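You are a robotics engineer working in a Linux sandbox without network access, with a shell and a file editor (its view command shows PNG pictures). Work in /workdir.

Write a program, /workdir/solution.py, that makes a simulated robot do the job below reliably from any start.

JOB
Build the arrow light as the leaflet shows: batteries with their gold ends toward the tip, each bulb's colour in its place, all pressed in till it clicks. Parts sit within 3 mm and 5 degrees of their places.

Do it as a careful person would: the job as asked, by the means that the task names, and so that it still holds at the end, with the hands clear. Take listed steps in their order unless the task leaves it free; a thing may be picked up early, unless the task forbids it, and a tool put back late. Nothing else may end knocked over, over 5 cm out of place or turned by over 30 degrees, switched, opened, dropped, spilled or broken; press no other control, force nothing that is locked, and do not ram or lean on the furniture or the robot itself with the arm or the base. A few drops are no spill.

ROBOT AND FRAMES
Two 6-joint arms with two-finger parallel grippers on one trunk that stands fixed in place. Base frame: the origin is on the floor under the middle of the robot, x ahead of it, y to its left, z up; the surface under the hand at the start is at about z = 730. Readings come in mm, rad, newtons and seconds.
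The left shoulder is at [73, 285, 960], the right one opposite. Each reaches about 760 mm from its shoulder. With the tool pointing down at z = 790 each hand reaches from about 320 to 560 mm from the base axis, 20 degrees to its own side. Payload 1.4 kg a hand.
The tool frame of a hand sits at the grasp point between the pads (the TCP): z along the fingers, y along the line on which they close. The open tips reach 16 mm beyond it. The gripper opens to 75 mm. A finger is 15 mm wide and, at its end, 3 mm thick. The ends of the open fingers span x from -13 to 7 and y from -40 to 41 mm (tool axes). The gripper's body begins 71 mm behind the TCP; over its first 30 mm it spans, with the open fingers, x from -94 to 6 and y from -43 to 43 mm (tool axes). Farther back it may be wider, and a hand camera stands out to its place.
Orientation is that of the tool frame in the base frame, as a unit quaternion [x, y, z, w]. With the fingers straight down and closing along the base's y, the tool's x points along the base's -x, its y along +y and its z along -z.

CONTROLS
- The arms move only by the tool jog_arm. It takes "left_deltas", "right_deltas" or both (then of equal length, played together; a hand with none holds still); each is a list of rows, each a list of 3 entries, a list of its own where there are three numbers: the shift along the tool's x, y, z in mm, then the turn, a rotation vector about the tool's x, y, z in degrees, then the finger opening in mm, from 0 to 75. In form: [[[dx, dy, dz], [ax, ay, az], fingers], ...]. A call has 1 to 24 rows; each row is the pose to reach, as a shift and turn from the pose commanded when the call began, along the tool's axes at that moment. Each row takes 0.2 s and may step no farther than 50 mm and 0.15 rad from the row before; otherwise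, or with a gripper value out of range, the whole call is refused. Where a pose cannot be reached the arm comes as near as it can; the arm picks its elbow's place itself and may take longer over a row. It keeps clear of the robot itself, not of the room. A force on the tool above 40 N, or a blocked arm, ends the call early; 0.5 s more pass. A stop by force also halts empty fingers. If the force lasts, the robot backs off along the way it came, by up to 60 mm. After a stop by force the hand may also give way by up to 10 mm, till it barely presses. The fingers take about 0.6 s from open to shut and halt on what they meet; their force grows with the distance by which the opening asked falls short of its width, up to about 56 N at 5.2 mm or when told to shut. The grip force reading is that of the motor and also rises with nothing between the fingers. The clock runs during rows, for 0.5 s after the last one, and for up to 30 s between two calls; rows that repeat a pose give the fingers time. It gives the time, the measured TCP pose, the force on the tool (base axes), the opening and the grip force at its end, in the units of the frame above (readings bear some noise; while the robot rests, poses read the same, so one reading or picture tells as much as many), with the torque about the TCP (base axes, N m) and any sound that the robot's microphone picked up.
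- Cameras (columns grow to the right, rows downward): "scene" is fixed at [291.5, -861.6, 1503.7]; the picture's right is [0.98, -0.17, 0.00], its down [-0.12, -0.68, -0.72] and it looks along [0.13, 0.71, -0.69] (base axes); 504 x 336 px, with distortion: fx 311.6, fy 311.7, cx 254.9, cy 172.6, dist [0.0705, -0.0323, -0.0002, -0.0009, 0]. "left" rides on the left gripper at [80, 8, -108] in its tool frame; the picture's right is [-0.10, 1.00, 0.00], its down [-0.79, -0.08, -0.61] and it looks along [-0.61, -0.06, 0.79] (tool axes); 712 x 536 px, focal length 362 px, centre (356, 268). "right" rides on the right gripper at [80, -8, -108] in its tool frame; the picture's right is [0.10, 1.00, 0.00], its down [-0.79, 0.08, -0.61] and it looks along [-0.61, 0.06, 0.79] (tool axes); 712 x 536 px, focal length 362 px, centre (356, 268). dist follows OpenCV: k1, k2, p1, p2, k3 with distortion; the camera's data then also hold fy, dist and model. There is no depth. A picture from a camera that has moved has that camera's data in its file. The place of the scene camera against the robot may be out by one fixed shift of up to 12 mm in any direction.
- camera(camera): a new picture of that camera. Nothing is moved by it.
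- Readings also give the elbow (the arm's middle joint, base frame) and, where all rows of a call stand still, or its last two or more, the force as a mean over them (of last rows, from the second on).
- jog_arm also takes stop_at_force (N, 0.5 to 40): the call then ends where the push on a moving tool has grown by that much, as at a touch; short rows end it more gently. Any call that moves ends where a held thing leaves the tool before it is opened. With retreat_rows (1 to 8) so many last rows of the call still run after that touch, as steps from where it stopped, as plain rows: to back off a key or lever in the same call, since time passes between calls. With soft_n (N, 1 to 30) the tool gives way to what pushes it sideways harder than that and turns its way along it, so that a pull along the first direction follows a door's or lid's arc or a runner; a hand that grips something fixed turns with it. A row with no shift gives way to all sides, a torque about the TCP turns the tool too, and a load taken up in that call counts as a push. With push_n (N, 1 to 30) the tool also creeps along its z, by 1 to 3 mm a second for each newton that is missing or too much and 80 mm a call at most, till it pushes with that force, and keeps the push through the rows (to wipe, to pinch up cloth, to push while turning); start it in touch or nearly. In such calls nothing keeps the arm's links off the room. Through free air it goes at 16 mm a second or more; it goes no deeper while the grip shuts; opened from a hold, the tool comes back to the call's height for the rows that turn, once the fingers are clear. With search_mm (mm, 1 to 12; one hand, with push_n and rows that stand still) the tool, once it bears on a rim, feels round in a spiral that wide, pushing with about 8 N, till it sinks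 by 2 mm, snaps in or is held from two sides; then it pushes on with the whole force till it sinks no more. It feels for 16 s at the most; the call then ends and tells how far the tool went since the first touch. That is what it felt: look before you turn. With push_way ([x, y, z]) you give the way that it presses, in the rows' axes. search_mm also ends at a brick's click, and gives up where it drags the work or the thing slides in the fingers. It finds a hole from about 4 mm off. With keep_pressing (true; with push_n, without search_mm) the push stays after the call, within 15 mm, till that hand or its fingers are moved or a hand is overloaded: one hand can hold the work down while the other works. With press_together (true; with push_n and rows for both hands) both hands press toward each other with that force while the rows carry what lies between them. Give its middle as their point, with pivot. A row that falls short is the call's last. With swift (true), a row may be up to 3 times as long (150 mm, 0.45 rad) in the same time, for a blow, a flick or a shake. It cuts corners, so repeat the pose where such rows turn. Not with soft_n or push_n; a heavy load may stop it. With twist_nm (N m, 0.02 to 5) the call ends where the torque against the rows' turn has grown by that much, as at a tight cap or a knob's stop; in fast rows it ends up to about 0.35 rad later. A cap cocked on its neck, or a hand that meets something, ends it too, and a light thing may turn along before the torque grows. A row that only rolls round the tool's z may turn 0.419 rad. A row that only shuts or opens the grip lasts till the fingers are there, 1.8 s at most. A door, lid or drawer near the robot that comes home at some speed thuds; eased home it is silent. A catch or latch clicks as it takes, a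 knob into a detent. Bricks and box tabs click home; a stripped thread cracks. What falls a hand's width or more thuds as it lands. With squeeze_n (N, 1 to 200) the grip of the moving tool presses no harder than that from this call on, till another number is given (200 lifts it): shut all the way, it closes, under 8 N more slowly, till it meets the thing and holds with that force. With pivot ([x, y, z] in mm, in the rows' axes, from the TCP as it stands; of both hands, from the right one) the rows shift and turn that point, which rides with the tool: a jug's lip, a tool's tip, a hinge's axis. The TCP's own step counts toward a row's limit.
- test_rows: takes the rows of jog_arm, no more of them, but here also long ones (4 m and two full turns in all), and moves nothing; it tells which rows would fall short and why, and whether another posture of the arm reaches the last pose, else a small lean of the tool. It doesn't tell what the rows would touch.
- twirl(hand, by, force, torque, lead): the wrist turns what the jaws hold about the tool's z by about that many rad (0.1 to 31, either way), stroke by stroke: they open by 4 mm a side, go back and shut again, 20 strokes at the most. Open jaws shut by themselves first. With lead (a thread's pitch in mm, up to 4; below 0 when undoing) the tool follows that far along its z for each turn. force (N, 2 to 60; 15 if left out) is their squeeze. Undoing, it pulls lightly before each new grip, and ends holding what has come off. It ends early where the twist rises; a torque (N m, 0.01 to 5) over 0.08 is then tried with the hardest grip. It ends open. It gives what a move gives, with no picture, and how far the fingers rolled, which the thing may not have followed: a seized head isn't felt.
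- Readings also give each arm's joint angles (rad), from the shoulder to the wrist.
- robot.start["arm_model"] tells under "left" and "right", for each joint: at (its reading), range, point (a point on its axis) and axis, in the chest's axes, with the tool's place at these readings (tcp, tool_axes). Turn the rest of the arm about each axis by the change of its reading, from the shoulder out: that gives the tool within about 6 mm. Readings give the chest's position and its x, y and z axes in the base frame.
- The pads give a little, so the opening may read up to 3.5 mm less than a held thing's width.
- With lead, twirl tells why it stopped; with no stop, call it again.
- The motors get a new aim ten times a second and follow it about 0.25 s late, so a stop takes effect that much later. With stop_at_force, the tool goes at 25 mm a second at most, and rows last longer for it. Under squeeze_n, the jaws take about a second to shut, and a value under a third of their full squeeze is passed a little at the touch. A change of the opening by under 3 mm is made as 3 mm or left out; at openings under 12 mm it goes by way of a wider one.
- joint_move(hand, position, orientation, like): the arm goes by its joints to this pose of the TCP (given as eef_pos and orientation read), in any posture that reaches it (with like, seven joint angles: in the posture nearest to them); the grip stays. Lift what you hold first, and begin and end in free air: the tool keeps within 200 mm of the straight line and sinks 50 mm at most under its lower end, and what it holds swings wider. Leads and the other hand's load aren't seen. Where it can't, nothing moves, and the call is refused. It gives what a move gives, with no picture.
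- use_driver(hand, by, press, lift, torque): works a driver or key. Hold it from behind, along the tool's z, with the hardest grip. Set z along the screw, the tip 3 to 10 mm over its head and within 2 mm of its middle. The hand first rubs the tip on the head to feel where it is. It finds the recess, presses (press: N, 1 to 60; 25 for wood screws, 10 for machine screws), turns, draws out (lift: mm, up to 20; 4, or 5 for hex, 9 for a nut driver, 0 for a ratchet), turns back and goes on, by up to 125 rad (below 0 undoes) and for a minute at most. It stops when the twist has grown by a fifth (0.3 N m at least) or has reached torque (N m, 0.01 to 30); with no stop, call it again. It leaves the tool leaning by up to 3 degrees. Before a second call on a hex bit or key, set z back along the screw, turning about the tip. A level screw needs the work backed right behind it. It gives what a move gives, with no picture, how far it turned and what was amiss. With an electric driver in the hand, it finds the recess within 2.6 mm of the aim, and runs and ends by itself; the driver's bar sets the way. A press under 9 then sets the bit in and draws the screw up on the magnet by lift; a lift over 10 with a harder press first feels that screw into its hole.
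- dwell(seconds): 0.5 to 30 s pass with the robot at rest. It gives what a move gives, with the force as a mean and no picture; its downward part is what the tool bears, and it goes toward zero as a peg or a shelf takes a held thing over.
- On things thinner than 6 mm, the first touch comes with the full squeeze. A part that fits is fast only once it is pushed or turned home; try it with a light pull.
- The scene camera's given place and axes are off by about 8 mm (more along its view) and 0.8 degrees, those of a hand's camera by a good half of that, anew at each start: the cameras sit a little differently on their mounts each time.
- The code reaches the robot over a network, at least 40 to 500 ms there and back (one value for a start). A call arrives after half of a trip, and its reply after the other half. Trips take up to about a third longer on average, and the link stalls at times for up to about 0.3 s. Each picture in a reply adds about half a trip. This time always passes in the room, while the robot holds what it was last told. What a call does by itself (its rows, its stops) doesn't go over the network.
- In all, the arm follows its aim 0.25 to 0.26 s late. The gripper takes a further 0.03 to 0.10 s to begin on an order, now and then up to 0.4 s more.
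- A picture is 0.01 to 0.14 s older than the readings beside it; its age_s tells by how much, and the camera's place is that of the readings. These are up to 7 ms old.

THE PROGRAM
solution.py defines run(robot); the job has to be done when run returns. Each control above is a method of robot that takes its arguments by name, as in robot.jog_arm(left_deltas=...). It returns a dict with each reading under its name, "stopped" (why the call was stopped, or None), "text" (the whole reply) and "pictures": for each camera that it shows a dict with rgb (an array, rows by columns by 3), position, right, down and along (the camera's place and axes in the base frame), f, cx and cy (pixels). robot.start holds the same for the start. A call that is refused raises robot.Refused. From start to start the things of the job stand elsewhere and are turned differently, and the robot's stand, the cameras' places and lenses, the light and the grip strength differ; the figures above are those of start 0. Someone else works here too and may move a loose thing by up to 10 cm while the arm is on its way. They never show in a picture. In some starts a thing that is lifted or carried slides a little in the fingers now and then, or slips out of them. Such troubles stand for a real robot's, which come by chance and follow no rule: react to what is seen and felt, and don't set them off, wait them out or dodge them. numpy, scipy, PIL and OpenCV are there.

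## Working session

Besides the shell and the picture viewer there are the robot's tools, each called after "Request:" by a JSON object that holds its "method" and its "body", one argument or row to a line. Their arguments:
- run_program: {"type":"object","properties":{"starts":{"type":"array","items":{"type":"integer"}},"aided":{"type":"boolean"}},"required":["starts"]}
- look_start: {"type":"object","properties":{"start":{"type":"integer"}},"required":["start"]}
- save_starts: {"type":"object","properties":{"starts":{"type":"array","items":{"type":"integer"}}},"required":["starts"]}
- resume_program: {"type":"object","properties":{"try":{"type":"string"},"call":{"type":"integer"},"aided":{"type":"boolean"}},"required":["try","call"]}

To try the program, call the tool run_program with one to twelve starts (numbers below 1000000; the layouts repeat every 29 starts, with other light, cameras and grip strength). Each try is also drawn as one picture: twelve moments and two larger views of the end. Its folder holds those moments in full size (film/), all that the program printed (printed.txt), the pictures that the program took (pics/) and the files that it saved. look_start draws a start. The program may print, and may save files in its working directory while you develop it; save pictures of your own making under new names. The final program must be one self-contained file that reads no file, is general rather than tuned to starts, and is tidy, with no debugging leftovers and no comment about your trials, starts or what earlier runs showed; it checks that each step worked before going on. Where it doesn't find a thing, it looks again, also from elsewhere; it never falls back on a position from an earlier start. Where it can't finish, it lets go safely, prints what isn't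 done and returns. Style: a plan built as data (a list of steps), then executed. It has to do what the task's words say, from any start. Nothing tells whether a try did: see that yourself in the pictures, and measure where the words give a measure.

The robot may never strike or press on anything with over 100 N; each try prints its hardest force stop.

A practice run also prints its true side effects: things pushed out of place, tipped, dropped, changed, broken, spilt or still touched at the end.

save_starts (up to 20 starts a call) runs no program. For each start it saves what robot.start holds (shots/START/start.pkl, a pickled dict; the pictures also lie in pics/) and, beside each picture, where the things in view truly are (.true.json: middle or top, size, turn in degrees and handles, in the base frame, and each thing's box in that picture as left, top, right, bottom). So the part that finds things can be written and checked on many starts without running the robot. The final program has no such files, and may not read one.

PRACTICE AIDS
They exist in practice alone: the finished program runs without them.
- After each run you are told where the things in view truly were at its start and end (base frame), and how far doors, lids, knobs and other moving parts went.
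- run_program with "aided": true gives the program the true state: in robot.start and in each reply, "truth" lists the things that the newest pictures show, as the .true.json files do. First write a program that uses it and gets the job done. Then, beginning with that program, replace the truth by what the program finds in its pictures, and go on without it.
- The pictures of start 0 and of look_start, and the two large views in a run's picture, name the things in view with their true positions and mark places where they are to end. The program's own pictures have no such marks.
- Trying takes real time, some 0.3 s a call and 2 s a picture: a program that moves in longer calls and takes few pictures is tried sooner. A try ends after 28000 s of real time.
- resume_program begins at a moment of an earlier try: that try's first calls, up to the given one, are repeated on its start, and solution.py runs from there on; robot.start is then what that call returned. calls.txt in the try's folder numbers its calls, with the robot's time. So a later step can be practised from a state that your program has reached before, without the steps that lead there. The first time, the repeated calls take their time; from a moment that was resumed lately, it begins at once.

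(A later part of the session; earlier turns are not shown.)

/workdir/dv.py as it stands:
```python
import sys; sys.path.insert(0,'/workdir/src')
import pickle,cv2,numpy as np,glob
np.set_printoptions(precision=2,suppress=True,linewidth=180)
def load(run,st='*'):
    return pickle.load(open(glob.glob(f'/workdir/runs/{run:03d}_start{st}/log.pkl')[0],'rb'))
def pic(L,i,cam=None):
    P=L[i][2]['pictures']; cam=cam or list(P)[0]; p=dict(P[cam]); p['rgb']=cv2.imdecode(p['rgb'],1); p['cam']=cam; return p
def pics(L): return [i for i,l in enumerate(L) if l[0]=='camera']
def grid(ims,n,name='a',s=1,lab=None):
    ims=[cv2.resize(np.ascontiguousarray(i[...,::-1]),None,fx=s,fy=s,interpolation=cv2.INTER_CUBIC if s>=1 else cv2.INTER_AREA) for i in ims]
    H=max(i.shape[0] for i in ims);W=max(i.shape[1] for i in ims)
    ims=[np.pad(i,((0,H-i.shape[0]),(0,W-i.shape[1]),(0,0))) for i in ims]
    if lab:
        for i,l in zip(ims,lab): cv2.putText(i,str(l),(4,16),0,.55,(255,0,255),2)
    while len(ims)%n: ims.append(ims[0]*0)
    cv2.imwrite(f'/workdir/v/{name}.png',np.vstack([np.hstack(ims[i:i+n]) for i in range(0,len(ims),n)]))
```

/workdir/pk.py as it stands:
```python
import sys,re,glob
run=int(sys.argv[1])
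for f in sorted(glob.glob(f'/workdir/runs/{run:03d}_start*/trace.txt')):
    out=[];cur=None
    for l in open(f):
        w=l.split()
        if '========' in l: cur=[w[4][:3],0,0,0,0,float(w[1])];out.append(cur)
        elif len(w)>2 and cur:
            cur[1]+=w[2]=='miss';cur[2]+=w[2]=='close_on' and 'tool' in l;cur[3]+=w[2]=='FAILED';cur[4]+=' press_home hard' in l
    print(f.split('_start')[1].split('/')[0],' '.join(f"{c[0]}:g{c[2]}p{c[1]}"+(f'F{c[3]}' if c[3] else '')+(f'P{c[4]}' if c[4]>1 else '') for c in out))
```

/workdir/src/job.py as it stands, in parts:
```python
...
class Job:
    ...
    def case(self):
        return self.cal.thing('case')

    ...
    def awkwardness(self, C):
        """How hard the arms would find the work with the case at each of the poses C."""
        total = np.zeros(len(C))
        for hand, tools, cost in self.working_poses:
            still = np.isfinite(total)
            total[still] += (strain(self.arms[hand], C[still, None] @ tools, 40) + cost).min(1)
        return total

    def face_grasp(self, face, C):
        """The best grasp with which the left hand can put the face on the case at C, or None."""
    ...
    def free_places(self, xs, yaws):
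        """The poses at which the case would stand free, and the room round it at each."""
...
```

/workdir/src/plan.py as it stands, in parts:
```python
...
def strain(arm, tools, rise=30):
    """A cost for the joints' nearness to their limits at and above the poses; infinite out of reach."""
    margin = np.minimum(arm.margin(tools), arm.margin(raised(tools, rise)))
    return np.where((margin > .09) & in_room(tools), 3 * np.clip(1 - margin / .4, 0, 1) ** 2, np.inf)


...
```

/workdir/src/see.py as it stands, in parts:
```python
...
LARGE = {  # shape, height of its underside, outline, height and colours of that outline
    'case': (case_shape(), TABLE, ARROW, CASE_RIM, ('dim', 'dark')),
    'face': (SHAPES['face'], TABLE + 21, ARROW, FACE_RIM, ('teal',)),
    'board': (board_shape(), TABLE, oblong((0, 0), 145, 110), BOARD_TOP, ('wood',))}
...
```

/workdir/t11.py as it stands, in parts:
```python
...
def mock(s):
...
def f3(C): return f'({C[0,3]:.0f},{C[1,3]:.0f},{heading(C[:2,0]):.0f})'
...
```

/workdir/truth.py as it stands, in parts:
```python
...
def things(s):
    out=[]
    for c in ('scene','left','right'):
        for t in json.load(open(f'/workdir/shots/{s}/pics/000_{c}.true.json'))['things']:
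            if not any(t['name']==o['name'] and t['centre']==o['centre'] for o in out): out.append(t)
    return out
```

```bash
cd /workdir && cp -r src src_old8 && python3 pk.py 33 | cut -c1-220 | head -70
```

```text
0 cas:g0p0 bat:g3p1F2 bat:g2p2 fac:g1p3 kno:g1p4 pla:g2p1 red:g2p3 red:g2p2 red:g2p1 yel:g2p1 yel:g2p2 yel:g2p1 blu:g2p1 blu:g3p19F1 blu:g1p1
1 cas:g1p0 bat:g1p1 bat:g3p7F1 fac:g1p11 kno:g1p5 pla:g1p1 red:g1p1 red:g1p1 red:g2p2 yel:g2p1 yel:g2p1 yel:g1p1 blu:g2p1 blu:g2p1 blu:g1p1
10 cas:g2p0F1 bat:g2p4 bat:g2p1 fac:g1p4 kno:g1p5 pla:g1p6 red:g3p1 red:g1p1P2 red:g2p2 yel:g2p1 yel:g2p2 yel:g2p1 blu:g1p1 blu:g2p1 blu:g0p0F6
13 cas:g1p0 bat:g1p3 bat:g1p1 fac:g1p1 kno:g1p3 pla:g1p3 red:g1p2 red:g2p3 red:g1p1 yel:g1p1 yel:g3p1 yel:g2p1 blu:g1p1 blu:g1p1 blu:g1p1
17 cas:g1p0 bat:g2p5F1P6 bat:g3p6F1 fac:g1p1 kno:g1p3 pla:g2p3F1 red:g1p1 red:g2p2 red:g2p2 yel:g1p2 yel:g2p1 yel:g1p1 blu:g2p1 blu:g2p2 blu:g1p1
19 cas:g1p0 bat:g1p2 bat:g3p1F1 fac:g1p2 kno:g1p1 pla:g3p19F2 red:g2p3 red:g2p1 red:g1p1 yel:g2p1 yel:g2p1 yel:g1p3 blu:g2p1 blu:g3p3F1 blu:g2p1
20 cas:g1p0 bat:g1p1 bat:g4p13F2P6 fac:g1p5 kno:g1p2 pla:g1p2 red:g2p1 red:g2p2 red:g1p1 yel:g2p1 yel:g2p2 yel:g2p2 blu:g2p1 blu:g1p1 blu:g2p1
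21 cas:g1p0 bat:g4p4F1P6 bat:g2p1 fac:g1p3 kno:g1p3 pla:g1p2 red:g2p4P2 red:g2p2 red:g2p1 yel:g2p1 yel:g2p6 yel:g2p2 blu:g1p1 blu:g2p1 blu:g1p1
23 cas:g2p0F1 bat:g2p6 bat:g2p2 fac:g1p2 kno:g1p1 pla:g1p2 red:g2p1 red:g1p1 red:g1p1 yel:g2p1 yel:g2p1 yel:g2p3 blu:g2p3 blu:g2p1 blu:g1p2
3 cas:g1p0 bat:g1p1 bat:g2p1 fac:g1p16 kno:g1p4 pla:g1p6 red:g2p1 red:g2p1 red:g2p1P2 yel:g2p1 yel:g1p1 yel:g2p1 blu:g1p6P2 blu:g1p2 blu:g1p2
6 cas:g1p0 bat:g2p1 bat:g3p2F1 fac:g1p4 kno:g1p1 pla:g1p6 red:g2p1 red:g2p1 red:g2p1 yel:g2p1 yel:g2p1P2 yel:g2p1 blu:g2p1 blu:g1p1 blu:g2p1P2
7 cas:g0p0F6
```

```bash
cd /workdir && cut -c1-200 runs/033_start7/trace.txt | head -60; cat an.py
```

```text
   0     0 ======== 0 case cpu 1
  40    67 survey {'face': '(489.1,493.7,-86.1)', 'case': '(500.3,181.5,-89.9)', 'board': '(512.5,-145.7,-89.0)'}
        face [489.4 493.8 751.2] ax[0.06, -1.0, 0.0] flat=False s522
        plaque [ 544.  -230.3  746.4] ax[0.02, -1.0, -0.0] flat=True s100
        knob [393.5 615.4 749.2] ax[0.0, 0.0, 1.0] flat=True s31
        red [ 432.1 -331.6  742.2] ax[0.95, 0.2, 0.26] flat=True s27
        blue [ 405.4 -115.2  751.8] ax[0.76, -0.52, 0.39] flat=False s26
        yellow [380.  -34.5 742.7] ax[-0.82, 0.56, -0.14] flat=False s25
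        red [ 584.  -206.3  751.4] ax[-0.93, 0.25, 0.26] flat=True s22
        yellow [464.9  40.6 742.4] ax[-0.8, 0.54, 0.26] flat=True s21
        blue [ 485.9 -228.5  771.4] ax[-0.0, 0.0, 1.0] flat=True s21
        yellow [ 597.7 -103.6  751.7] ax[0.31, 0.92, 0.26] flat=True s21
        blue [ 594.8 -267.2  751.6] ax[0.88, 0.39, 0.26] flat=True s21
        red [ 484.1 -118.2  771. ] ax[-0.0, -0.0, 1.0] flat=True s19
        battery [570.4  20.7 736.8] ax[-1.0, 0.09, 0.0] flat=True s17
        battery [664.8 -86.9 737. ] ax[0.7, 0.72, 0.0] flat=True s13
  40    67 find_case 
  43   101 look r ['case'] (500.2,181.6,-89.9) err[0.2 1.6 0. ] dyaw0.1
  43   101 FAILED no room for the case ['attempt:2327', 'place_case:2005']
  43   101 recover held False width 75.0
  43   101 find_case 
  46   104 look r ['case'] (500.1,181.6,-89.9) err[0.1 1.6 0. ] dyaw0.1
  46   104 FAILED no room for the case ['attempt:2327', 'place_case:2005']
  46   104 recover held False width 75.0
  46   104 find_case 
  49   106 look r ['case'] (500.1,181.6,-89.9) err[0.1 1.6 0. ] dyaw0.1
  49   106 FAILED no room for the case ['attempt:2327', 'place_case:2005']
  49   106 recover held False width 75.0
  49   106 find_case 
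  52   108 look r ['case'] (500.1,181.7,-89.9) err[0.1 1.7 0. ] dyaw0.1
  52   108 FAILED no room for the case ['attempt:2327', 'place_case:2005']
  52   108 recover held False width 75.0
  52   108 find_case 
  55   111 look r ['case'] (500.1,181.6,-89.9) err[0.1 1.6 0. ] dyaw0.1
  55   111 FAILED no room for the case ['attempt:2327', 'place_case:2005']
  55   111 recover held False width 75.0
  55   111 find_case 
  58   113 look r ['case'] (500.2,181.7,-89.9) err[0.2 1.7 0. ] dyaw0.1
  58   113 FAILED no room for the case ['attempt:2327', 'place_case:2005']
  58   113 recover held False width 75.0
  58   113 recover held False width 75.0
exec(open('solution.py').read())
import sys,glob,json
from dv import grid
def folder(run,st): return glob.glob(f'/workdir/runs/{run:03d}_start{st}')[0]
import functools
@functools.cache
def logs(run,st): return pickle.load(open(folder(run,st)+'/log.pkl','rb'))
def getview(run,st,d):
    f=picfile(run,st,d['n']);p=json.load(open(f[:-3]+'json'));p['rgb']=cv2.imread(f)[...,::-1]
    v=View(p,d['white']);v.hand,v.q,v.camera,v.tool=d['hand'],d['q'],d['camera'],d['tool'];v.mask=finger_mask(v,d['mount'],d['width'],4);v.found={};v.d=d;return v
def viewat(run,st,n): return getview(run,st,[d for d in logs(run,st)[1] if d['n']==n][0])
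def u8(v): return np.clip(v.im,0,255).astype(np.uint8)
def crop(v,X,half=28,size=300,*shapes):
    c=v.sees(X);s=size/2/(half*v.f/apply(inv(v.camera),X)[2]);M=np.array([[s,0,size/2-s*c[0]],[0,s,size/2-s*c[1]]])
    im=cv2.warpAffine(u8(v),M,(size,size),flags=cv2.INTER_CUBIC)
    for shape,T in shapes:
        for p in v.sees(apply(T,shape.samples(v,inv(v.camera)@T)[0])): cv2.circle(im,tuple(np.round(M@[*p,1]).astype(int).tolist()),1,(0,255,0),-1)
    return im
def over(v,*shapes):
    im=u8(v).copy()
    for shape,T in shapes:
        for p in v.sees(apply(T,shape.samples(v,inv(v.camera)@T)[0])): cv2.circle(im,tuple(np.round(p).astype(int).tolist()),1,(0,255,0),-1)
    return im
def calls(run,st,a,b,h):
    for n,name,k,r in logs(run,st)[0]:
        if a<=n<=b and h+'_eef_pos' in r: print(n,name,len(k.get(h+'_deltas',[])),r['clock'],ft(pose(Rot.from_quat(r[h+'_orientation']).as_matrix(),r[h+'_eef_pos'])),'F',r[h+'_ft_force'],'w',r[h+'_gripper_width'],r['stopped'] or '',r.get('heard') or '')
def state(run,st,i): return restore(folder(run,st)+f'/c{i}.pkl',None)
def picfile(run,st,n):
    F=sorted((f for f in glob.glob(folder(run,st)+'/pics/*.png') if '/000_' not in f),key=lambda f:int(f.split('/')[-1].split('_')[0]));N=[l[0] for l in logs(run,st)[0] if l[1]=='camera']
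    return F[N.index(n)+max(0,len(F)-len(N))]
def load(run,st,i):
    d = named(); d['robot'] = None
    class U(pickle.Unpickler):
        def persistent_load(s, k): return d[k]
    j=U(open(folder(run,st)+f'/c{i}.pkl', 'rb')).load()[1]
    for p in j.loose: p.snags=[]
    return j
```

```bash
cd /workdir && cat mk.py t11.py; ls; cat truth.py | head -40
```

```text
import sys,os
exec(''.join(open(f'/workdir/src/{n}.py').read()+'\n' for n in ('kin','vis','shapes','cal','arm','see','parts','plan','job') if os.path.exists(f'/workdir/src/{n}.py')))
from dv import *
def draw(v,shape,T,im=None,s=2,col=(255,0,0)):
    if im is None: im=cv2.resize(np.clip(v.im,0,255).astype(np.uint8),None,fx=s,fy=s,interpolation=cv2.INTER_CUBIC)
    P=shape.samples(v,T)[0]
    for p in v.pixels(apply(T,P)): cv2.circle(im,tuple(np.round((p+.5)*s-.5).astype(int).tolist()),1,col,-1)
    return im
def rough_mask(v):
    m=np.ones(v.mask.shape,np.uint8)
    cv2.fillPoly(m,[np.array([[250,215],[275,240],[280,400],[445,400],[430,200],[470,200],[680,400],[712,536],[0,536],[60,400]])],0); v.mask=m>0
def shapefit(make,g,views,Ts,rounds=(5,4,3,2,2,2),fix=()):
    # joint fit of shape parameters and poses; make(g) must keep the number of rows
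    names=[k for k in g if k not in fix]
    for reach in rounds:
        S=make(g); D=[]
        for k in names:
            h=dict(g);h[k]+=.01;D.append((make(h).rows[:,:3]-S.rows[:,:3])/.01)
        D=np.array(D);n=len(names);N=n+6*len(views);H=np.eye(N)*1e-2;b=np.zeros(N);rs=[]
        for i,(v,T) in enumerate(zip(views,Ts)):
            P,normal,signed,ch=S.samples(v,T);idx=[np.argmin(np.abs(S.rows[:,:3]-p).sum(1)) for p in P]
            X=apply(T,P);off,st=v.edges(v.pixels(X),normal,signed,ch,reach)
            grad=np.c_[normal,-(normal*X[:,:2]).sum(1)/X[:,2]]*(v.f/X[:,2:])@T[:3,:3]
            J=np.zeros((len(P),N));J[:,:n]=np.einsum('knj,nj->nk',D[:,idx],grad);J[:,n+6*i:n+6*i+6]=np.c_[np.cross(P,grad),grad]
            w=np.minimum(st/12,1)/(1+(off/(.3*reach))**2)**2
            H+=(J.T*w)@J;b+=(J.T*w)@off;rs.append(off[st>0])
        x=np.linalg.solve(H,b)*1.2
        for k,d in zip(names,x): g[k]+=d
        Ts=[nudge(T,x[n+6*i:n+6*i+6]) for i,T in enumerate(Ts)]
    print('mad',[round(float(np.median(np.abs(r))),2) for r in rs]);print({k:round(float(x),2) for k,x in g.items()})
    return g,Ts

def tool_of(r,h): return pose(Rot.from_quat(r[h+'_orientation']).as_matrix(),r[h+'_eef_pos'])
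def cam_of(p): return pose(Rot.from_matrix(np.array([p['right'],p['down'],p['along']]).T).as_matrix(),p['position'])
def qpic(L,i):
    h=L[i][1]['camera'];G=inv(tool_of(L[0][2],h))@cam_of(L[0][2]['pictures'][h]);return ik(h,cam_of(L[i][2]['pictures'][h])@inv(G))
TN={'case':'arrow light case','face':'teal arrow face','board':'bulb board'}
def shot(L,i):
    h=L[i][1]['camera'];j=max(k for k in range(i) if h+'_gripper_width' in L[k][2]);return pic(L,i),qpic(L,i),L[j][2][h+'_gripper_width']
PAL={'red':(255,0,0),'yellow':(255,255,0),'blue':(0,160,255),'navy':(0,0,200),'gold':(255,128,0),'teal':(0,200,160),'wood':(160,130,90),'dark':(0,0,0),'white':(255,255,255)}
def classmap(v):
    o=np.full(v.im.shape,110,np.uint8)
    for c in PAL: o[v.colour(c)]=PAL[c]
    return o
def u8(v): return np.clip(v.im,0,255).astype(np.uint8)
exec(open('mk.py').read())
from truth import things
import time
from multiprocessing import Pool
class R:
    class Refused(Exception): pass
def mock(s):
    r=R();r.start=pickle.load(open(f'shots/{s}/start.pkl','rb'));j=Job(r);rng=np.random.default_rng(s)
    for t in things(s):
        n=t['name'];T=pose(rz(t.get('yaw',0)),t['centre'])
        if 'light case' in n: j.cal.place('case',raised(T,TABLE-T[2,3]))
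        elif 'face board' in n: j.face_board=raised(T,TABLE-T[2,3])
        elif 'board' in n: j.cal.place('board',raised(T,TABLE-T[2,3]))
        elif 'teal' in n: j.loose.append(Part('face',raised(T,-9),500))
        elif 'plaq' in n: j.loose.append(Part('plaque',T,50))
        elif 'knob' in n: j.loose.append(Part('knob',T,50))
        elif 'batt' in n: j.loose.append(Part('battery',pose(rz(rng.uniform(0,360))@ry(90),T[:3,3]),50))
        elif 'push-in' in n:
            P=pose(np.eye(3) if T[2,3]>758 else rz(rng.uniform(0,360))@ry(75),T[:3,3]);j.loose.append(Part(n.split()[0],nudge(P,[0,0,0,0,0,9]),50));j.loose[-1].flat=True
    return j
def f3(C): return f'({C[0,3]:.0f},{C[1,3]:.0f},{heading(C[:2,0]):.0f})'
class V: found={'case'}
def job(s):
    t0=time.process_time();j=mock(s);out=f'{s} n{len(j.loose)} t{time.process_time()-t0:.0f} {f3(j.case)}'
    j.find_case=lambda:None;j.look=lambda:V
    for a in j.arms.values(): a.travel=lambda T:None
    def close_on(part,g): j.held=Held(part,g.hold,inv(g.tool)@part.T);j.log.append(j.arm.hand[0])
    j.close_on=close_on;j.log=[]
    def bring(tool): j.log.append(f3(tool@j.held.G))
    j.bring=bring;j.put_down=lambda t:setattr(j,'held',None)
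    try: j.place_case()
    except Failed as e: out+=' FAIL '+str(e)
    out+=' '+' '.join(j.log)+f' awk {j.awkwardness(j.case[None])[0]:.0f} t{time.process_time()-t0:.0f}'
    return out,j.case
if __name__=='__main__':
    cv2.setNumThreads(1);O=[]
    for o in Pool(2).imap(job,range(29)): print(o[0],flush=True);O.append(o[1])
    pickle.dump(O,open('work.pkl','wb'))
__pycache__
an.py
an1.py
an2.py
b.sh
ba0.py
ba1.py
ba2.py
bad.pkl
cal0.pkl
cal0.py
cal1.py
cal2.py
cal9.pkl
cfg.py
dv.py
e1.py
e40.py
e41.py
e42.py
e43.py
e44.py
ed.py
ex.py
exp1.py
exp2.py
exp3.py
exp4.py
exp5.py
exp6.py
exp7.py
fing0.py
fing1.py
fing2.py
ih.npy
jl.py
lay.py
mk.py
pf.py
pics
pk.py
rs.py
runs
shots
sight.pkl
sm.py
solution.py
src
src_old3
src_old4
src_old5
src_old6
src_old7
src_old8
start0
t0.py
t1.py
t10.py
t11.py
t12.py
t13.py
t14.py
t15.py
t16.py
t17.py
t18.py
t19.py
t2.py
t20.py
t3.py
t30.py
t31.py
t32.py
t33.py
t34.py
t35.py
t36.py
t37.py
t38.py
t39.py
t4.py
t40.py
t41.py
t42.py
t43.py
t44.py
t45.py
t46.py
t47.py
t5.py
t6.py
t7.py
t8.py
t9.py
tr.sh
truth.py
up.py
v
work.pkl
import json,glob
def things(s):
    out=[]
    for c in ('scene','left','right'):
        for t in json.load(open(f'/workdir/shots/{s}/pics/000_{c}.true.json'))['things']:
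            if not any(t['name']==o['name'] and t['centre']==o['centre'] for o in out): out.append(t)
    return out
```

View /workdir/runs/033_start7/film.png

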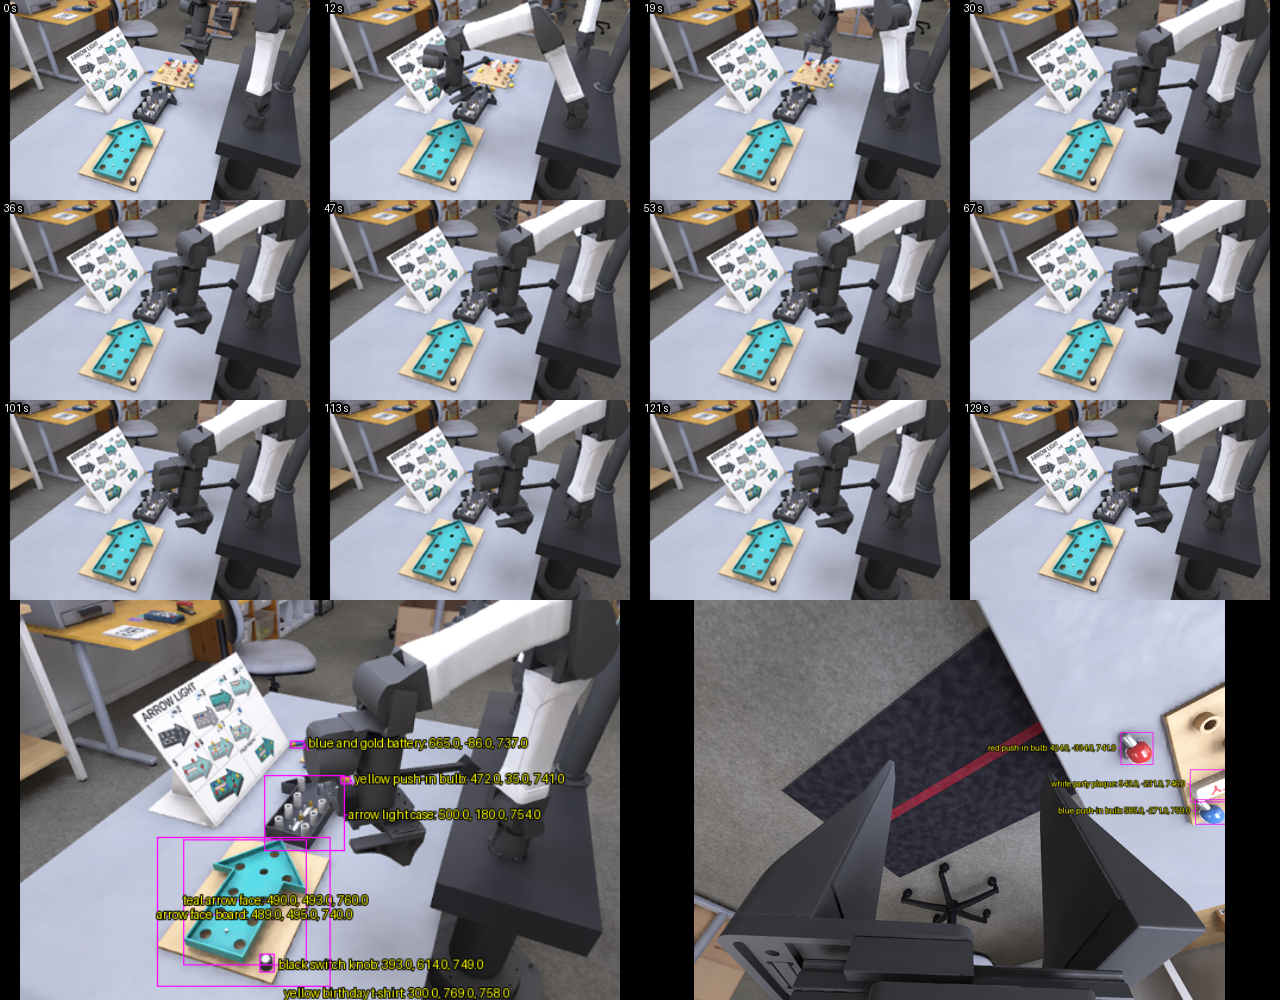

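```bash
cd /workdir && cat > t48.py <<'E'
exec(open('t11.py').read().split("if __name__")[0])
np.set_printoptions(precision=1, suppress=True, linewidth=200)
for s in (7,):
    j=mock(s)
    face=[p for p in j.loose if p.kind=='face'][0]
    places, room = j.free_places(range(280, 421, 15), range(0, 360, 12))
    rating = j.awkwardness(places) + 30 / room + 2 * (1 - places[:, :3, 0] @ j.case[:3, 0])
    print(len(places),np.isfinite(rating).sum())
    for i in np.argsort(rating)[:90]:
        if np.isfinite(rating[i]):
            g=j.face_grasp(face,places[i]); print(f3(places[i]),round(rating[i],1),room[i],g and (g.hold.point,round(g.cost,1)))
E
python3 t48.py | head -100; python3 - <<'E'
exec(open('t11.py').read().split("if __name__")[0])
for s in range(29):
    T={t['name']:t for t in things(s)}
    print(s,[(k[:10],T[k]['centre'][:2],T[k].get('yaw')) for k in ('arrow light case','teal arrow face','bulb board') if k in T])
E
```

```text
629 2
(310,40,84) 18.0 9.0 ((-10, -53.5, 13), np.float64(1.3))
(310,20,84) 18.8 9.0 ((-10, -53.5, 13), np.float64(1.3))
0 [('arrow ligh', [418.0, -65.0], -168.0), ('teal arrow', [526.0, 248.0], -87.0)]
1 [('arrow ligh', [501.0, -14.0], -90.0), ('teal arrow', [517.0, 299.0], -94.0), ('bulb board', [509.0, -360.0], -88.0)]
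2 [('arrow ligh', [477.0, 39.0], -86.0), ('teal arrow', [495.0, 372.0], -83.0), ('bulb board', [510.0, -295.0], -90.0)]
3 [('arrow ligh', [509.0, 31.0], -22.0), ('teal arrow', [538.0, 354.0], -95.0)]
4 [('arrow ligh', [476.0, -109.0], 0.0), ('teal arrow', [462.0, 246.0], -95.0)]
5 [('arrow ligh', [445.0, 3.0], 171.0), ('teal arrow', [526.0, 302.0], -95.0), ('bulb board', [510.0, -345.0], -90.0)]
6 [('arrow ligh', [462.0, -81.0], -10.0), ('teal arrow', [486.0, 252.0], -99.0)]
7 [('arrow ligh', [500.0, 180.0], -90.0), ('teal arrow', [490.0, 493.0], -86.0), ('bulb board', [512.0, -146.0], -89.0)]
8 [('arrow ligh', [413.0, -64.0], 161.0), ('teal arrow', [496.0, 261.0], -89.0)]
9 [('arrow ligh', [474.0, -51.0], -1.0), ('teal arrow', [484.0, 296.0], -100.0)]
10 [('arrow ligh', [556.0, -63.0], -91.0), ('teal arrow', [533.0, 246.0], -90.0), ('bulb board', [560.0, -395.0], -90.0)]
11 [('arrow ligh', [501.0, -8.0], 179.0), ('teal arrow', [572.0, 293.0], -86.0), ('bulb board', [560.0, -345.0], -90.0)]
12 [('arrow ligh', [500.0, 81.0], -90.0), ('teal arrow', [493.0, 406.0], -94.0)]
13 [('arrow ligh', [433.0, -44.0], 15.0), ('teal arrow', [518.0, 259.0], -88.0), ('bulb board', [510.0, -395.0], -90.0)]
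14 [('arrow ligh', [547.0, 41.0], -88.0), ('teal arrow', [560.0, 352.0], -90.0)]
15 [('arrow ligh', [492.0, -15.0], 1.0), ('teal arrow', [477.0, 288.0], -104.0), ('bulb board', [510.0, -345.0], -90.0)]
16 [('arrow ligh', [450.0, -10.0], -4.0), ('teal arrow', [469.0, 283.0], -101.0)]
17 [('arrow ligh', [415.0, 78.0], -5.0), ('teal arrow', [482.0, 382.0], -99.0)]
18 [('arrow ligh', [458.0, 29.0], 173.0), ('teal arrow', [490.0, 351.0], -93.0)]
19 [('arrow ligh', [458.0, -17.0], -176.0), ('teal arrow', [478.0, 302.0], -89.0), ('bulb board', [510.0, -345.0], -90.0)]
20 [('arrow ligh', [451.0, 9.0], -178.0), ('teal arrow', [507.0, 360.0], -88.0), ('bulb board', [510.0, -295.0], -90.0)]
21 [('arrow ligh', [482.0, 10.0], -173.0), ('teal arrow', [571.0, 313.0], -86.0)]
22 [('arrow ligh', [462.0, -9.0], 168.0), ('teal arrow', [516.0, 314.0], -91.0)]
23 [('arrow ligh', [462.0, 93.0], -159.0), ('teal arrow', [501.0, 430.0], -79.0)]
24 [('arrow ligh', [463.0, -56.0], 162.0), ('teal arrow', [474.0, 265.0], -89.0)]
25 [('arrow ligh', [452.0, -113.0], -8.0), ('teal arrow', [495.0, 189.0], -86.0)]
26 [('arrow ligh', [511.0, 41.0], -89.0), ('teal arrow', [498.0, 355.0], -93.0), ('bulb board', [510.0, -295.0], -90.0)]
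27 [('arrow ligh', [414.0, 63.0], 8.0), ('teal arrow', [516.0, 354.0], -92.0), ('bulb board', [510.0, -295.0], -90.0)]
28 [('arrow ligh', [500.0, 30.0], -90.0), ('teal arrow', [491.0, 353.0], -83.0)]
```

```bash
cd /workdir && cat > t48.py <<'E'
exec(open('t11.py').read().split("if __name__")[0])
np.set_printoptions(precision=1, suppress=True, linewidth=200)
for s in (7,):
    j=mock(s)
    face=[p for p in j.loose if p.kind=='face'][0]
    all_=j.loose
    for name,loose in (('all',all_),('none',[face])):
        j.loose=loose
        places, room = j.free_places(range(280, 421, 10), range(0, 360, 12))
        rating = j.awkwardness(places) + 30 / room 
        print(name,len(places),np.isfinite(rating).sum())
        for i in np.argsort(rating)[:25]:
            if np.isfinite(rating[i]):
                g=j.face_grasp(face,places[i]); print(f3(places[i]),round(rating[i],1),room[i],g and (g.hold.point,round(g.cost,1)))
        M=np.array([(strain(j.arms[hand], places[:, None] @ tools, 40) + cost).min(1) for hand, tools, cost in j.working_poses])
        bad=np.isinf(M).sum(0)
        for i in np.argsort(bad)[:14]: print(f3(places[i]),bad[i],np.flatnonzero(np.isinf(M[:,i])), M[np.isfinite(M[:,i]),i].sum().round(1))
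print([np.vstack(LARGE['board'][0].blocks).min(0),np.vstack(LARGE['board'][0].blocks).max(0)])
E
python3 t48.py | head -100; cat src/kin.py | head -60
```

```text
all 954 4
(310,40,84) 14.0 9.0 ((-10, -53.5, 13), np.float64(1.3))
(310,20,84) 14.8 9.0 ((-10, -53.5, 13), np.float64(1.3))
(300,40,84) 19.3 15.0 ((-10, -53.5, 13), np.float64(1.3))
(300,20,84) 19.9 15.0 ((-10, -53.5, 13), np.float64(1.3))
(300,20,84) 0 [] 17.9
(300,40,84) 0 [] 17.3
(310,40,84) 0 [] 10.6
(310,20,84) 0 [] 11.5
(350,60,48) 1 [19] 5.1
(330,60,72) 1 [19] 5.5
(310,20,72) 1 [21] 10.4
(300,0,84) 1 [20] 13.6
(300,60,84) 1 [19] 16.1
(340,60,60) 1 [19] 4.9
(310,60,84) 1 [19] 9.2
(330,80,60) 1 [19] 6.2
(330,60,60) 1 [19] 4.7
(330,40,60) 1 [19] 3.8
none 1435 10
(330,20,72) 6.2 15.0 ((-10, -53.5, 13), np.float64(1.3))
(340,20,72) 7.4 9.0 ((-10, -53.5, 13), np.float64(1.3))
(320,20,72) 8.5 15.0 ((-10, -53.5, 13), np.float64(1.3))
(310,40,84) 12.6 15.0 ((-10, -53.5, 13), np.float64(1.3))
(320,40,84) 13.3 15.0 ((-10, -53.5, 13), np.float64(1.3))
(310,20,84) 13.5 15.0 ((-10, -53.5, 13), np.float64(1.3))
(320,20,84) 13.6 15.0 ((-10, -53.5, 13), np.float64(1.3))
(330,20,84) 14.0 15.0 ((-10, -53.5, 13), np.float64(1.3))
(300,40,84) 19.3 15.0 ((-10, -53.5, 13), np.float64(1.3))
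(300,20,84) 19.9 15.0 ((-10, -53.5, 13), np.float64(1.3))
(320,20,72) 0 [] 6.5
(320,20,84) 0 [] 11.6
(300,20,84) 0 [] 17.9
(320,40,84) 0 [] 11.3
(330,20,84) 0 [] 12.0
(340,20,72) 0 [] 4.1
(330,20,72) 0 [] 4.2
(300,40,84) 0 [] 17.3
(310,40,84) 0 [] 10.6
(310,20,84) 0 [] 11.5
(330,60,72) 1 [19] 5.5
(300,0,84) 1 [20] 13.6
(320,60,72) 1 [19] 6.5
(330,60,60) 1 [19] 4.7
[array([-145., -110.,    9.]), array([145. , 110. ,  23.4])]
"""Builds the arrow light: case, batteries, face, knob, plaque and bulbs, in the leaflet's order.

Lengths are in mm. A pose is a 4x4 matrix in the base frame; many functions also take stacks of poses.
"""
import copy
import itertools
from collections import namedtuple

import cv2
import numpy as np
from scipy.spatial import ConvexHull
from scipy.spatial.transform import Rotation as Rot

# ---------------------------------------------------------------- poses and kinematics

UP = np.array([0., 0, 1])
SIDE = {'left': 1, 'right': -1}
LIM = np.array([[-2.583, 3.019], [-1.536, 2.059], [0.035, 3.054], [-1.536, 1.536], [0.035, 3.107], [-2.059, 2.059]])


def unit(v):
    v = np.asarray(v, float)
    return v / np.maximum(np.linalg.norm(v, axis=-1, keepdims=True), 1e-9)


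def rotm(v):
    return cv2.Rodrigues(np.asarray(v, float).reshape(3, 1))[0]


def about(axis, degrees):
    angle, i, j = np.radians(degrees), (axis + 1) % 3, (axis + 2) % 3
    R = np.zeros(np.shape(angle) + (3, 3))
    R[..., axis, axis], R[..., i, i], R[..., j, j] = 1, np.cos(angle), np.cos(angle)
    R[..., j, i], R[..., i, j] = np.sin(angle), -np.sin(angle)
    return R


def rx(degrees):
    return about(0, degrees)


def ry(degrees):
    return about(1, degrees)


def rz(degrees):
    return about(2, degrees)


def down(yaw=0, lean=0, roll=0):
    """The fingers point down and lean toward yaw; the camera is on the side away from yaw."""
    return rz(yaw) @ ry(180 - lean) @ rx(roll)


def onto(a, b):
    """The least turn that takes the direction a to b."""
    axis = np.cross(a, b)
    return rotm(unit(axis) * np.arctan2(np.linalg.norm(axis), np.dot(a, b)))
```

```bash
cd /workdir && grep -n "======== 14" runs/033_start10/trace.txt; awk '/======== 14/{f=1} f' runs/033_start10/trace.txt | cut -c1-210 | head -60; grep -n "blue" runs/033_start10/trace.txt | grep -v "====" | cut -c1-200 | head -20
```

```text
707: 826  1464 ======== 14 blue bulb on the wing cpu 132
 826  1464 ======== 14 blue bulb on the wing cpu 132
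 829  1469 look r ['board'] 
 829  1469 inspect blue [ 725.  -173.1  742.3] ax[0.66, 0.71, 0.26] flat=True s16 err[ 2.1  1.6 -1. ]
 832  1474 look r [] 
 832  1474 FAILED the blue is not where it was ['attempt:2332', 'fetch:2165', 'pick_up:2108']
 832  1474 recover held False width 37.7
 837  1484 look r ['case'] (365.1,17.8,-47.8) err[-2.9 -0.2  0. ] dyaw0.2
 840  1489 look r [] 
 840  1489 inspect blue [ 724.7 -178.4  742.2] ax[0.8, 0.54, 0.26] flat=True s20 err[ 0.5 -2.3 -1.1]
 843  1495 look r [] 
 843  1495 FAILED the blue is not where it was ['attempt:2332', 'fetch:2165', 'pick_up:2108']
 843  1495 recover held False width 37.7
 848  1505 look r ['case'] (365.0,17.6,-47.8) err[-3.  -0.4  0. ] dyaw0.2
 851  1509 look r [] 
 851  1509 inspect blue [ 724.3 -178.   742.2] ax[0.8, 0.54, 0.26] flat=True s20 err[ 0.1 -1.8 -1.1]
 855  1517 look r [] 
 855  1517 FAILED the blue is not where it was ['attempt:2332', 'fetch:2165', 'pick_up:2108']
 855  1517 recover held False width 37.7
 860  1527 look r ['case'] (364.9,17.5,-47.8) err[-3.1 -0.5  0. ] dyaw0.2
 863  1532 look r [] 
 863  1532 inspect blue [ 724.7 -178.6  742.1] ax[0.8, 0.54, 0.26] flat=True s21 err[ 0.5 -2.4 -1.2]
 866  1538 look r [] 
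 866  1538 FAILED the blue is not where it was ['attempt:2332', 'fetch:2165', 'pick_up:2108']
 866  1538 recover held False width 37.7
 870  1546 look r ['case'] (364.9,17.9,-47.8) err[-3.1 -0.1  0. ] dyaw0.2
 873  1550 look r [] 
 873  1550 inspect blue [ 726.9 -177.1  742.1] ax[0.79, 0.55, 0.26] flat=True s22 err[ 2.8 -1.  -1.2]
 876  1556 look r [] 
 876  1556 FAILED the blue is not where it was ['attempt:2332', 'fetch:2165', 'pick_up:2108']
 876  1556 recover held False width 37.7
 881  1565 look r ['case'] (364.8,17.8,-47.8) err[-3.2 -0.2  0. ] dyaw0.2
 884  1570 look r [] 
 884  1570 inspect blue [ 724.4 -178.4  742.3] ax[0.8, 0.54, 0.26] flat=True s20 err[ 0.2 -2.3 -1. ]
 888  1578 look r [] 
 888  1578 FAILED the blue is not where it was ['attempt:2332', 'fetch:2165', 'pick_up:2108']
 888  1578 recover held False width 37.7
 889  1580 recover held False width 37.7
6:        blue [ 484.  -341.5  770.7] ax[-0.0, 0.0, 1.0] flat=True s27
7:        blue [ 644.  -253.1  751.4] ax[-0.76, -0.57, 0.3] flat=False s25
12:        blue [ 638.9 -493.5  751.5] ax[-0.45, 0.85, 0.26] flat=True s17
631: 736  1309 inspect blue [ 480.2 -340.3  770.2] ax[-0.0, 0.0, 1.0] flat=True s38 err[-0.8  0.6 -0.8]
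633: 739  1314 close_on right blue [ 481.9 -342.1  770.8] ax[-0.0, 0.0, 1.0] flat=True s38 err[ 0.9 -1.2 -0.2] tool [ 479.6 -338.2  775.2] lean28 roll0 yaw-60 cost 3.3 hold (0, 0, 0) 25.7
661: 771  1368 inspect blue [ 636.1 -494.2  751.1] ax[-0.45, 0.85, 0.27] flat=True s36 err[ 1.2 -0.9 -1.3]
663: 774  1374 close_on right blue [ 637.3 -495.1  751.6] ax[-0.36, 0.9, 0.27] flat=True s36 err[ 1.6 -2.1 -0.8] tool [ 634.9 -488.9  756.5] lean39 roll0 yaw-68 cost 3.3 hold (0, 0, 0) 25.7
674: 788  1400 set_aside blue [ 340.  -290.   742.9] ax[-0.48, 0.84, 0.26] flat=False s1000
676: 791  1404 inspect blue [ 332.5 -293.1  743. ] ax[-0.67, 0.69, 0.26] flat=True s29 err[ 0.6  0.6 -0.4]
678: 795  1416 close_on right blue [ 332.5 -292.9  743.2] ax[-0.6, 0.75, 0.26] flat=True s29 err[-0.   0.3 -0.1] tool [ 332.4 -291.   749.3] lean-33 roll8 yaw129 cost 6.7 hold (0, 0, 0) 25.7
709: 829  1469 inspect blue [ 725.  -173.1  742.3] ax[0.66, 0.71, 0.26] flat=True s16 err[ 2.1  1.6 -1. ]
711: 832  1474 FAILED the blue is not where it was ['attempt:2332', 'fetch:2165', 'pick_up:2108']
715: 840  1489 inspect blue [ 724.7 -178.4  742.2] ax[0.8, 0.54, 0.26] flat=True s20 err[ 0.5 -2.3 -1.1]
717: 843  1495 FAILED the blue is not where it was ['attempt:2332', 'fetch:2165', 'pick_up:2108']
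721: 851  1509 inspect blue [ 724.3 -178.   742.2] ax[0.8, 0.54, 0.26] flat=True s20 err[ 0.1 -1.8 -1.1]
723: 855  1517 FAILED the blue is not where it was ['attempt:2332', 'fetch:2165', 'pick_up:2108']
727: 863  1532 inspect blue [ 724.7 -178.6  742.1] ax[0.8, 0.54, 0.26] flat=True s21 err[ 0.5 -2.4 -1.2]
729: 866  1538 FAILED the blue is not where it was ['attempt:2332', 'fetch:2165', 'pick_up:2108']
733: 873  1550 inspect blue [ 726.9 -177.1  742.1] ax[0.79, 0.55, 0.26] flat=True s22 err[ 2.8 -1.  -1.2]
735: 876  1556 FAILED the blue is not where it was ['attempt:2332', 'fetch:2165', 'pick_up:2108']
```

```bash
cd /workdir && cat src/parts.py
```

```text
# ---------------------------------------------------------------- finding the loose parts

LEVELS = TABLE + np.array([0, BOARD_TOP, CASE_RIM + FACE_PLATE])


class Part:
    """A loose part. Bulbs, batteries and the knob have z along their axis, toward the globe's top,
    the gold end and the lid; a bulb's origin is the middle of its globe.

    flat tells that it rests squarely on what is under it; snags are the grasps that did not get it."""

    def __init__(self, kind, T, score=0.):
        self.kind, self.T, self.score, self.snags, self.flat = kind, T, score, [], False

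    @property
    def place(self):
        return self.T[:3, 3]

    def overlaps(self, other):
        reach = {'face': 400, 'plaque': 60, 'battery': 13}.get(self.kind, 20) if self.kind == other.kind else 12
        return np.linalg.norm(self.place - other.place) < reach


def filled(mask, size):
    mask = cv2.morphologyEx(mask.astype(np.uint8), cv2.MORPH_CLOSE, cv2.getStructuringElement(cv2.MORPH_ELLIPSE, (size, size)))
    return cv2.drawContours(mask, cv2.findContours(mask, cv2.RETR_EXTERNAL, cv2.CHAIN_APPROX_SIMPLE)[0], -1, 1, -1)


def hulls_of(mask):
    return [cv2.convexHull(c) for c in cv2.findContours(filled(mask, 3), cv2.RETR_EXTERNAL, cv2.CHAIN_APPROX_SIMPLE)[0]]


def on_table(view, X):
    """Whether a part could lie at X. Near the leaflet, which has pictures of parts, there has to be table round it."""
    inside = 150 < X[0] < 780 and abs(X[1]) < 730 and TABLE - 6 < X[2] < TABLE + 90
    if not inside or X[0] < LEAFLET + 10 or X[1] < -200:
        return inside
    px = view.sees(ring(28, X[2], 16, X))
    cols, rows = np.round(px[view.free(px)]).astype(int).T
    return view.colour('table')[rows, cols].sum() > 7


def spots(view, mask, radius, level):
    """The middles, at that level, of the patches that are about twice radius thick."""
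    depth, found = cv2.distanceTransform(np.pad(mask, 1), cv2.DIST_L2, 5)[1:-1, 1:-1], []
    rows, cols = np.nonzero((depth >= cv2.dilate(depth, np.ones((7, 7), np.uint8))) & (depth > 2.5))
    for i in np.argsort(-depth[rows, cols])[:150]:
        X = view.on_level([cols[i], rows[i]], level)
        away = apply(inv(view.camera), X)[2]
        size = depth[rows[i], cols[i]] * away / view.f / radius
        if on_table(view, X) and away < 560 and .55 < size < 1.7 and all(np.linalg.norm(X - Y) > 1.4 * radius for Y in found):
            found.append(X)
    return found


def share_of(view, mask, where):
    where = where & view.mask
    return mask[where].mean() if where.any() else 0.


def outward_shape(kind, T):
    """What shows of a part at T; a standing bulb's stem is inside something."""
    return GLOBES[kind] if kind in GLOBES and T[2, 2] > .95 else SHAPES[kind]


def judge(view, kind, T):
    """How much speaks for that part at T, and the share of its edges that the picture shows."""
    shape = outward_shape(kind, T)
    seen = evidence([(view, view.camera)], shape, T)[0]
    if len(seen) < 14:
        return -99., 0.
    score, share = (seen - .4).sum(), seen.mean()
    if kind in ROUND:
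        patch = shape.patch(view, inv(view.camera) @ T)
        if kind == 'battery':
            wanted = [(patch == 1, view.colour('gold') | view.colour('yellow'), .15), (patch == 2, view.colour('navy'), .4)]
        else:
            wanted = [(patch == 1, view.colour('dim' if kind == 'knob' else kind), .35)]
        for where, mask, least in wanted:
            if (where & view.mask).sum() > 25 and share_of(view, mask, where) < least:
                return -99., 0.
        if kind in COLOUR_CHANNEL:
            stem = (patch == 2) & view.mask
            score -= .25 * np.sqrt(stem.sum()) * share_of(view, view.colour('wood') | view.colour(kind), stem)
    return score, share


def best_guess(view, kind, guesses, doubt, keep=4):
    """The best of the guessed poses after fitting, as a Part, or None."""
    sights, best = [(view, view.camera)], None
    if len(guesses) > keep:
        guesses = sorted(guesses, key=lambda T: -(evidence(sights, outward_shape(kind, T), T, 4)[0] - .4).sum())[:keep]
    for T in guesses:
        T = fit(sights, outward_shape(kind, T), T, doubt(T), (7, 5, 4, 3, 2, 2))[0]
        score, share = judge(view, kind, T)
        if share > (.72 if kind == 'knob' else .45) and on_table(view, T[:3, 3]) and (best is None or score > best.score):
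            best = Part(kind, T, score)
    return best


def best_of(parts):
    return max(filter(None, parts), key=lambda part: part.score, default=None)


def lying_doubt(swing, tilt, shift, rise):
    return lambda T: outer_spread(T, [tilt, tilt, swing], [shift, shift, rise])


def rested(view, part, ground):
    """The part fitted again as resting squarely on what is under it, where that fits as well."""
    kind, axis = part.kind, part.T[:3, 2 if part.kind in ROUND else 0]
    if kind == 'face' or (kind in GLOBES and axis[2] > .95) or (kind == 'knob' and axis[2] < .8):
        return part
    best = None
    for level in LEVELS:
        T = pose(rz(heading(axis)) @ LYING[kind][:3, :3], view.on_level(view.sees(part.place), level + LYING[kind][2, 3]))
        under = ground.heights(apply(T, FEET[kind]))
        square = (np.abs(under[[0, 2]] - level) < 1).all()
        if abs(T[2, 3] - part.place[2]) < 12 and (square or (kind in GLOBES and abs(under[0, 0] - level) < 1)):
            again = best_guess(view, kind, [T if square else pose(part.T[:3, :3], T[:3, 3])], lying_doubt(8, .7 if square else 6, 5, 1.2))
            if again and again.score > (.85 if part.place[2] > T[2, 3] else .6) * part.score - 2:
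                again.flat = square
                best = best_of([best, again])
    return best or part


def find_bulbs(view, kind, wanted, ground):
    ball = Body([(lathe([(13.3 * np.sin(a), 13.3 * np.cos(a)) for a in np.linspace(.1, 3.04, 12)], 24), COLOUR_CHANNEL[kind], 1)])
    patches = cv2.drawContours(np.zeros(view.mask.shape, np.uint8), hulls_of(view.colour(kind)), -1, 1, -1)
    for X in filter(wanted, spots(view, patches, 13, TABLE + 22)):
        X = fit([(view, view.camera)], ball, pose(p=X), spread(.1, [12, 12, 9]), (12, 12, 8, 6, 4, 4))[0][:3, 3]
        levels = [view.on_level(view.sees(X), level + 13) for level in LEVELS]
        at = [Y for Y in levels if ground.heights(Y)[2] > Y[2] - 14][-1]
        found = [best_guess(view, kind, [pose(rz(a) @ ry(t), at) for a in range(0, 360, 12) for t in (75, 94)], lying_doubt(15, 6, 6, 2), 6)]
        for top in (HOLDER_TOP, SOCKET_TOP):
            at = view.on_level(view.sees(X), TABLE + top + 18)
            if ground.heights(at)[0] > TABLE + top - 2 and (standing := best_guess(view, kind, [pose(p=at)], lying_doubt(1, 1, 5, 1.5))):
                standing.flat = True
                standing.score *= 1.25
                found.append(standing)
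        yield best_of(found)


def find_batteries(view, wanted):
    navy, done = filled(view.colour('navy'), 5), set()
    labels = cv2.connectedComponents(navy)[1]
    for X in filter(wanted, spots(view, navy, 7, TABLE + 13)):
        rows, cols = np.nonzero(labels == labels[tuple(np.round(view.sees(X)).astype(int)[::-1])])
        near = view.on_level(np.c_[cols, rows], TABLE + 13)
        middle = near[np.linalg.norm(near - X, axis=1) < 40].mean(0)
        if tuple(middle.round()) not in done:
            done.add(tuple(middle.round()))
            anchors = [view.on_level(view.sees(middle), TABLE + z) for z in (8, 17, 28)] + [X]
            guesses = [nudge(pose(rz(a) @ ry(t), at), [0, 0, 0, 0, 0, 7.5]) for at in anchors for a in range(0, 360, 12) for t in (75, 90, 105)]
            yield best_guess(view, 'battery', guesses, lying_doubt(12, 6, 8, 4), 8)


def find_plaque(view, wanted, bulbs):
    text = view.without([(SHAPES['red'].blocks, part.T) for part in bulbs if part.kind == 'red']).colour('pink')
    rows, cols = np.nonzero(text & (cv2.blur(view.colour('white') * np.float32(1), (15, 15)) > .08))
    points = view.on_level(np.c_[cols, rows], TABLE + 20)[:, :2]
    points = points[(points[:, 0] > 150) & (points[:, 0] < 830) & (np.abs(points[:, 1]) < 760)]
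    cells = np.zeros((180, 400), np.uint8)
    index = tuple(((points - [130, -800]) // 4).astype(int).T)
    cells[index] = 1
    count, labels = cv2.connectedComponents(cv2.dilate(cells, np.ones((3, 3), np.uint8)))
    for k in range(1, count):
        letters = points[labels[index] == k]
        if len(letters) < 40 or not wanted(np.r_[letters.mean(0), TABLE]):
            continue
        way = np.linalg.eigh(np.cov(letters.T))[1][:, 1]
        along = (letters - letters.mean(0)) @ way
        length = np.ptp(along)
        if 28 < length < 100:
            middle = view.sees([*(letters.mean(0) + way * (along.max() + along.min()) / 2), TABLE + 20])
            slides = [0] if length > 62 else np.arange(-1, 1.01, .25) * (72 - length) / 2
            guesses = [nudge(pose(rz(heading(way) + a) @ rx(t), view.on_level(middle, TABLE + z)), [0, 0, 0, s, 0, -7])
                       for a in (0, 180) for t in (-18, 0, 18) for z in (14, 19, 24, 32, 56) for s in slides]
            yield best_guess(view, 'plaque', guesses, lying_doubt(5, 8, 6, 4), 8)


def find_knob(view, wanted, ground):
    for hull in hulls_of(view.colour('dark')) + hulls_of(view.colour('dim')):
        middle, sides, _ = cv2.minAreaRect(hull)
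        X = view.on_level(middle, TABLE + 17)
        narrow, wide = np.sort(sides) * apply(inv(view.camera), X)[2] / view.f
        if 14 < narrow and wide < 42 and on_table(view, X) and view.distance(X) < 560 and wanted(X):
            places = [view.on_level(middle, level + 10) for level in LEVELS]
            borne = [at for at in places if abs(ground.heights(at)[0] + 10 - at[2]) < 1]
            yield best_of(best_guess(view, 'knob', [pose(R, at) for R in turns for at in ats], lying_doubt(15, 2, 6, 2))
                          for turns, ats in (([np.eye(3)], places), (rz(np.arange(0, 360, 20)) @ ry(90), places), ([rx(180)], borne)))


def find_face(view):
    for z in (TABLE + 21, TABLE + 3, TABLE + 40):
        for T, share, hits, _ in outline_fits(view, LARGE['face'], z, lying_doubt(10, 4, 30, 10)):
            if share > .7 and hits > 120:
                return Part('face', T, hits * share)
    return None


def find_parts(view, kinds, ground, wanted=lambda X: True):
    """The parts of these kinds that the view shows at the wanted places, the plainest first."""
    parts = [part for kind in COLOUR_CHANNEL if kind in kinds for part in find_bulbs(view, kind, wanted, ground) if part]
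    parts += find_plaque(view, wanted, list(parts)) if 'plaque' in kinds else []
    parts += find_batteries(view, wanted) if 'battery' in kinds else []
    parts += find_knob(view, wanted, ground) if 'knob' in kinds else []
    parts += [find_face(view)] if 'face' in kinds else []
    return distinct(rested(view, part, ground) for part in distinct(part for part in parts if part and part.score > 3))


def distinct(parts):
    kept = []
    for part in sorted(parts, key=lambda p: -p.score):
        if not any(part.overlaps(other) for other in kept):
            kept.append(part)
    return kept


def refit(view, part):
    """The part as a closer view shows it near where it was seen, or None."""
    if part.kind == 'face':
        T, share, hits, _ = settle(view, SHAPES['face'], part.T, lying_doubt(3, 1, 5, 3)(part.T))
        return Part('face', T, hits * share) if share > .68 and hits > 70 else None
    guesses = [pose(part.T[:3, :3], part.place + [x, y, 0]) for x, y in itertools.product((0, -4, 4), repeat=2)]
    if best := best_guess(view, part.kind, guesses, lying_doubt(6, .7, 4, 1.5) if part.flat else lying_doubt(6, 4, 4, 3), 9):
        best.flat = part.flat
    return best


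def is_at(view, kind, T):
    """Whether the view shows a part of that kind at T."""
    best = best_guess(view, kind, [T], lying_doubt(2, 1, 2, 1.5))
    return bool(best) and np.linalg.norm(best.place - T[:3, 3]) < 4


def in_hand(view, kind, G):
    """The pose in the tool of a part that was held as G, from a view in the tool's frame."""
    def attempt(guess, turns, shift):
        T, share, hits, _ = fit([(view, view.camera)], SHAPES[kind], guess, outer_spread(guess, turns, [shift, .7, shift]),
                                (10, 8, 6, 5, 4, 3, 2, 2))
        return share * (hits > 20), T, hits

    swing = 8 if kind in GLOBES or kind == 'knob' else 2
    best = attempt(G, [swing, .8 if kind in GLOBES else 3, swing], 1.5)
    stem_hidden = kind in GLOBES and view.hides(inv(view.camera) @ G, [(0, 0, -26)]).all()
    for x, z, tilt in itertools.product((0, -5, 5), (0, 5), (0, -14, 14)):
        if best[0] > .7 or stem_hidden:
            break
        other = attempt(pose(ry(tilt) @ G[:3, :3], G[:3, 3] + [x, 0, z]), [swing, 7, swing], 3)
        best = other if other[0] > best[0] + .1 and other[2] > best[2] + 5 else best
    return best[1] if best[0] > .45 else G
```

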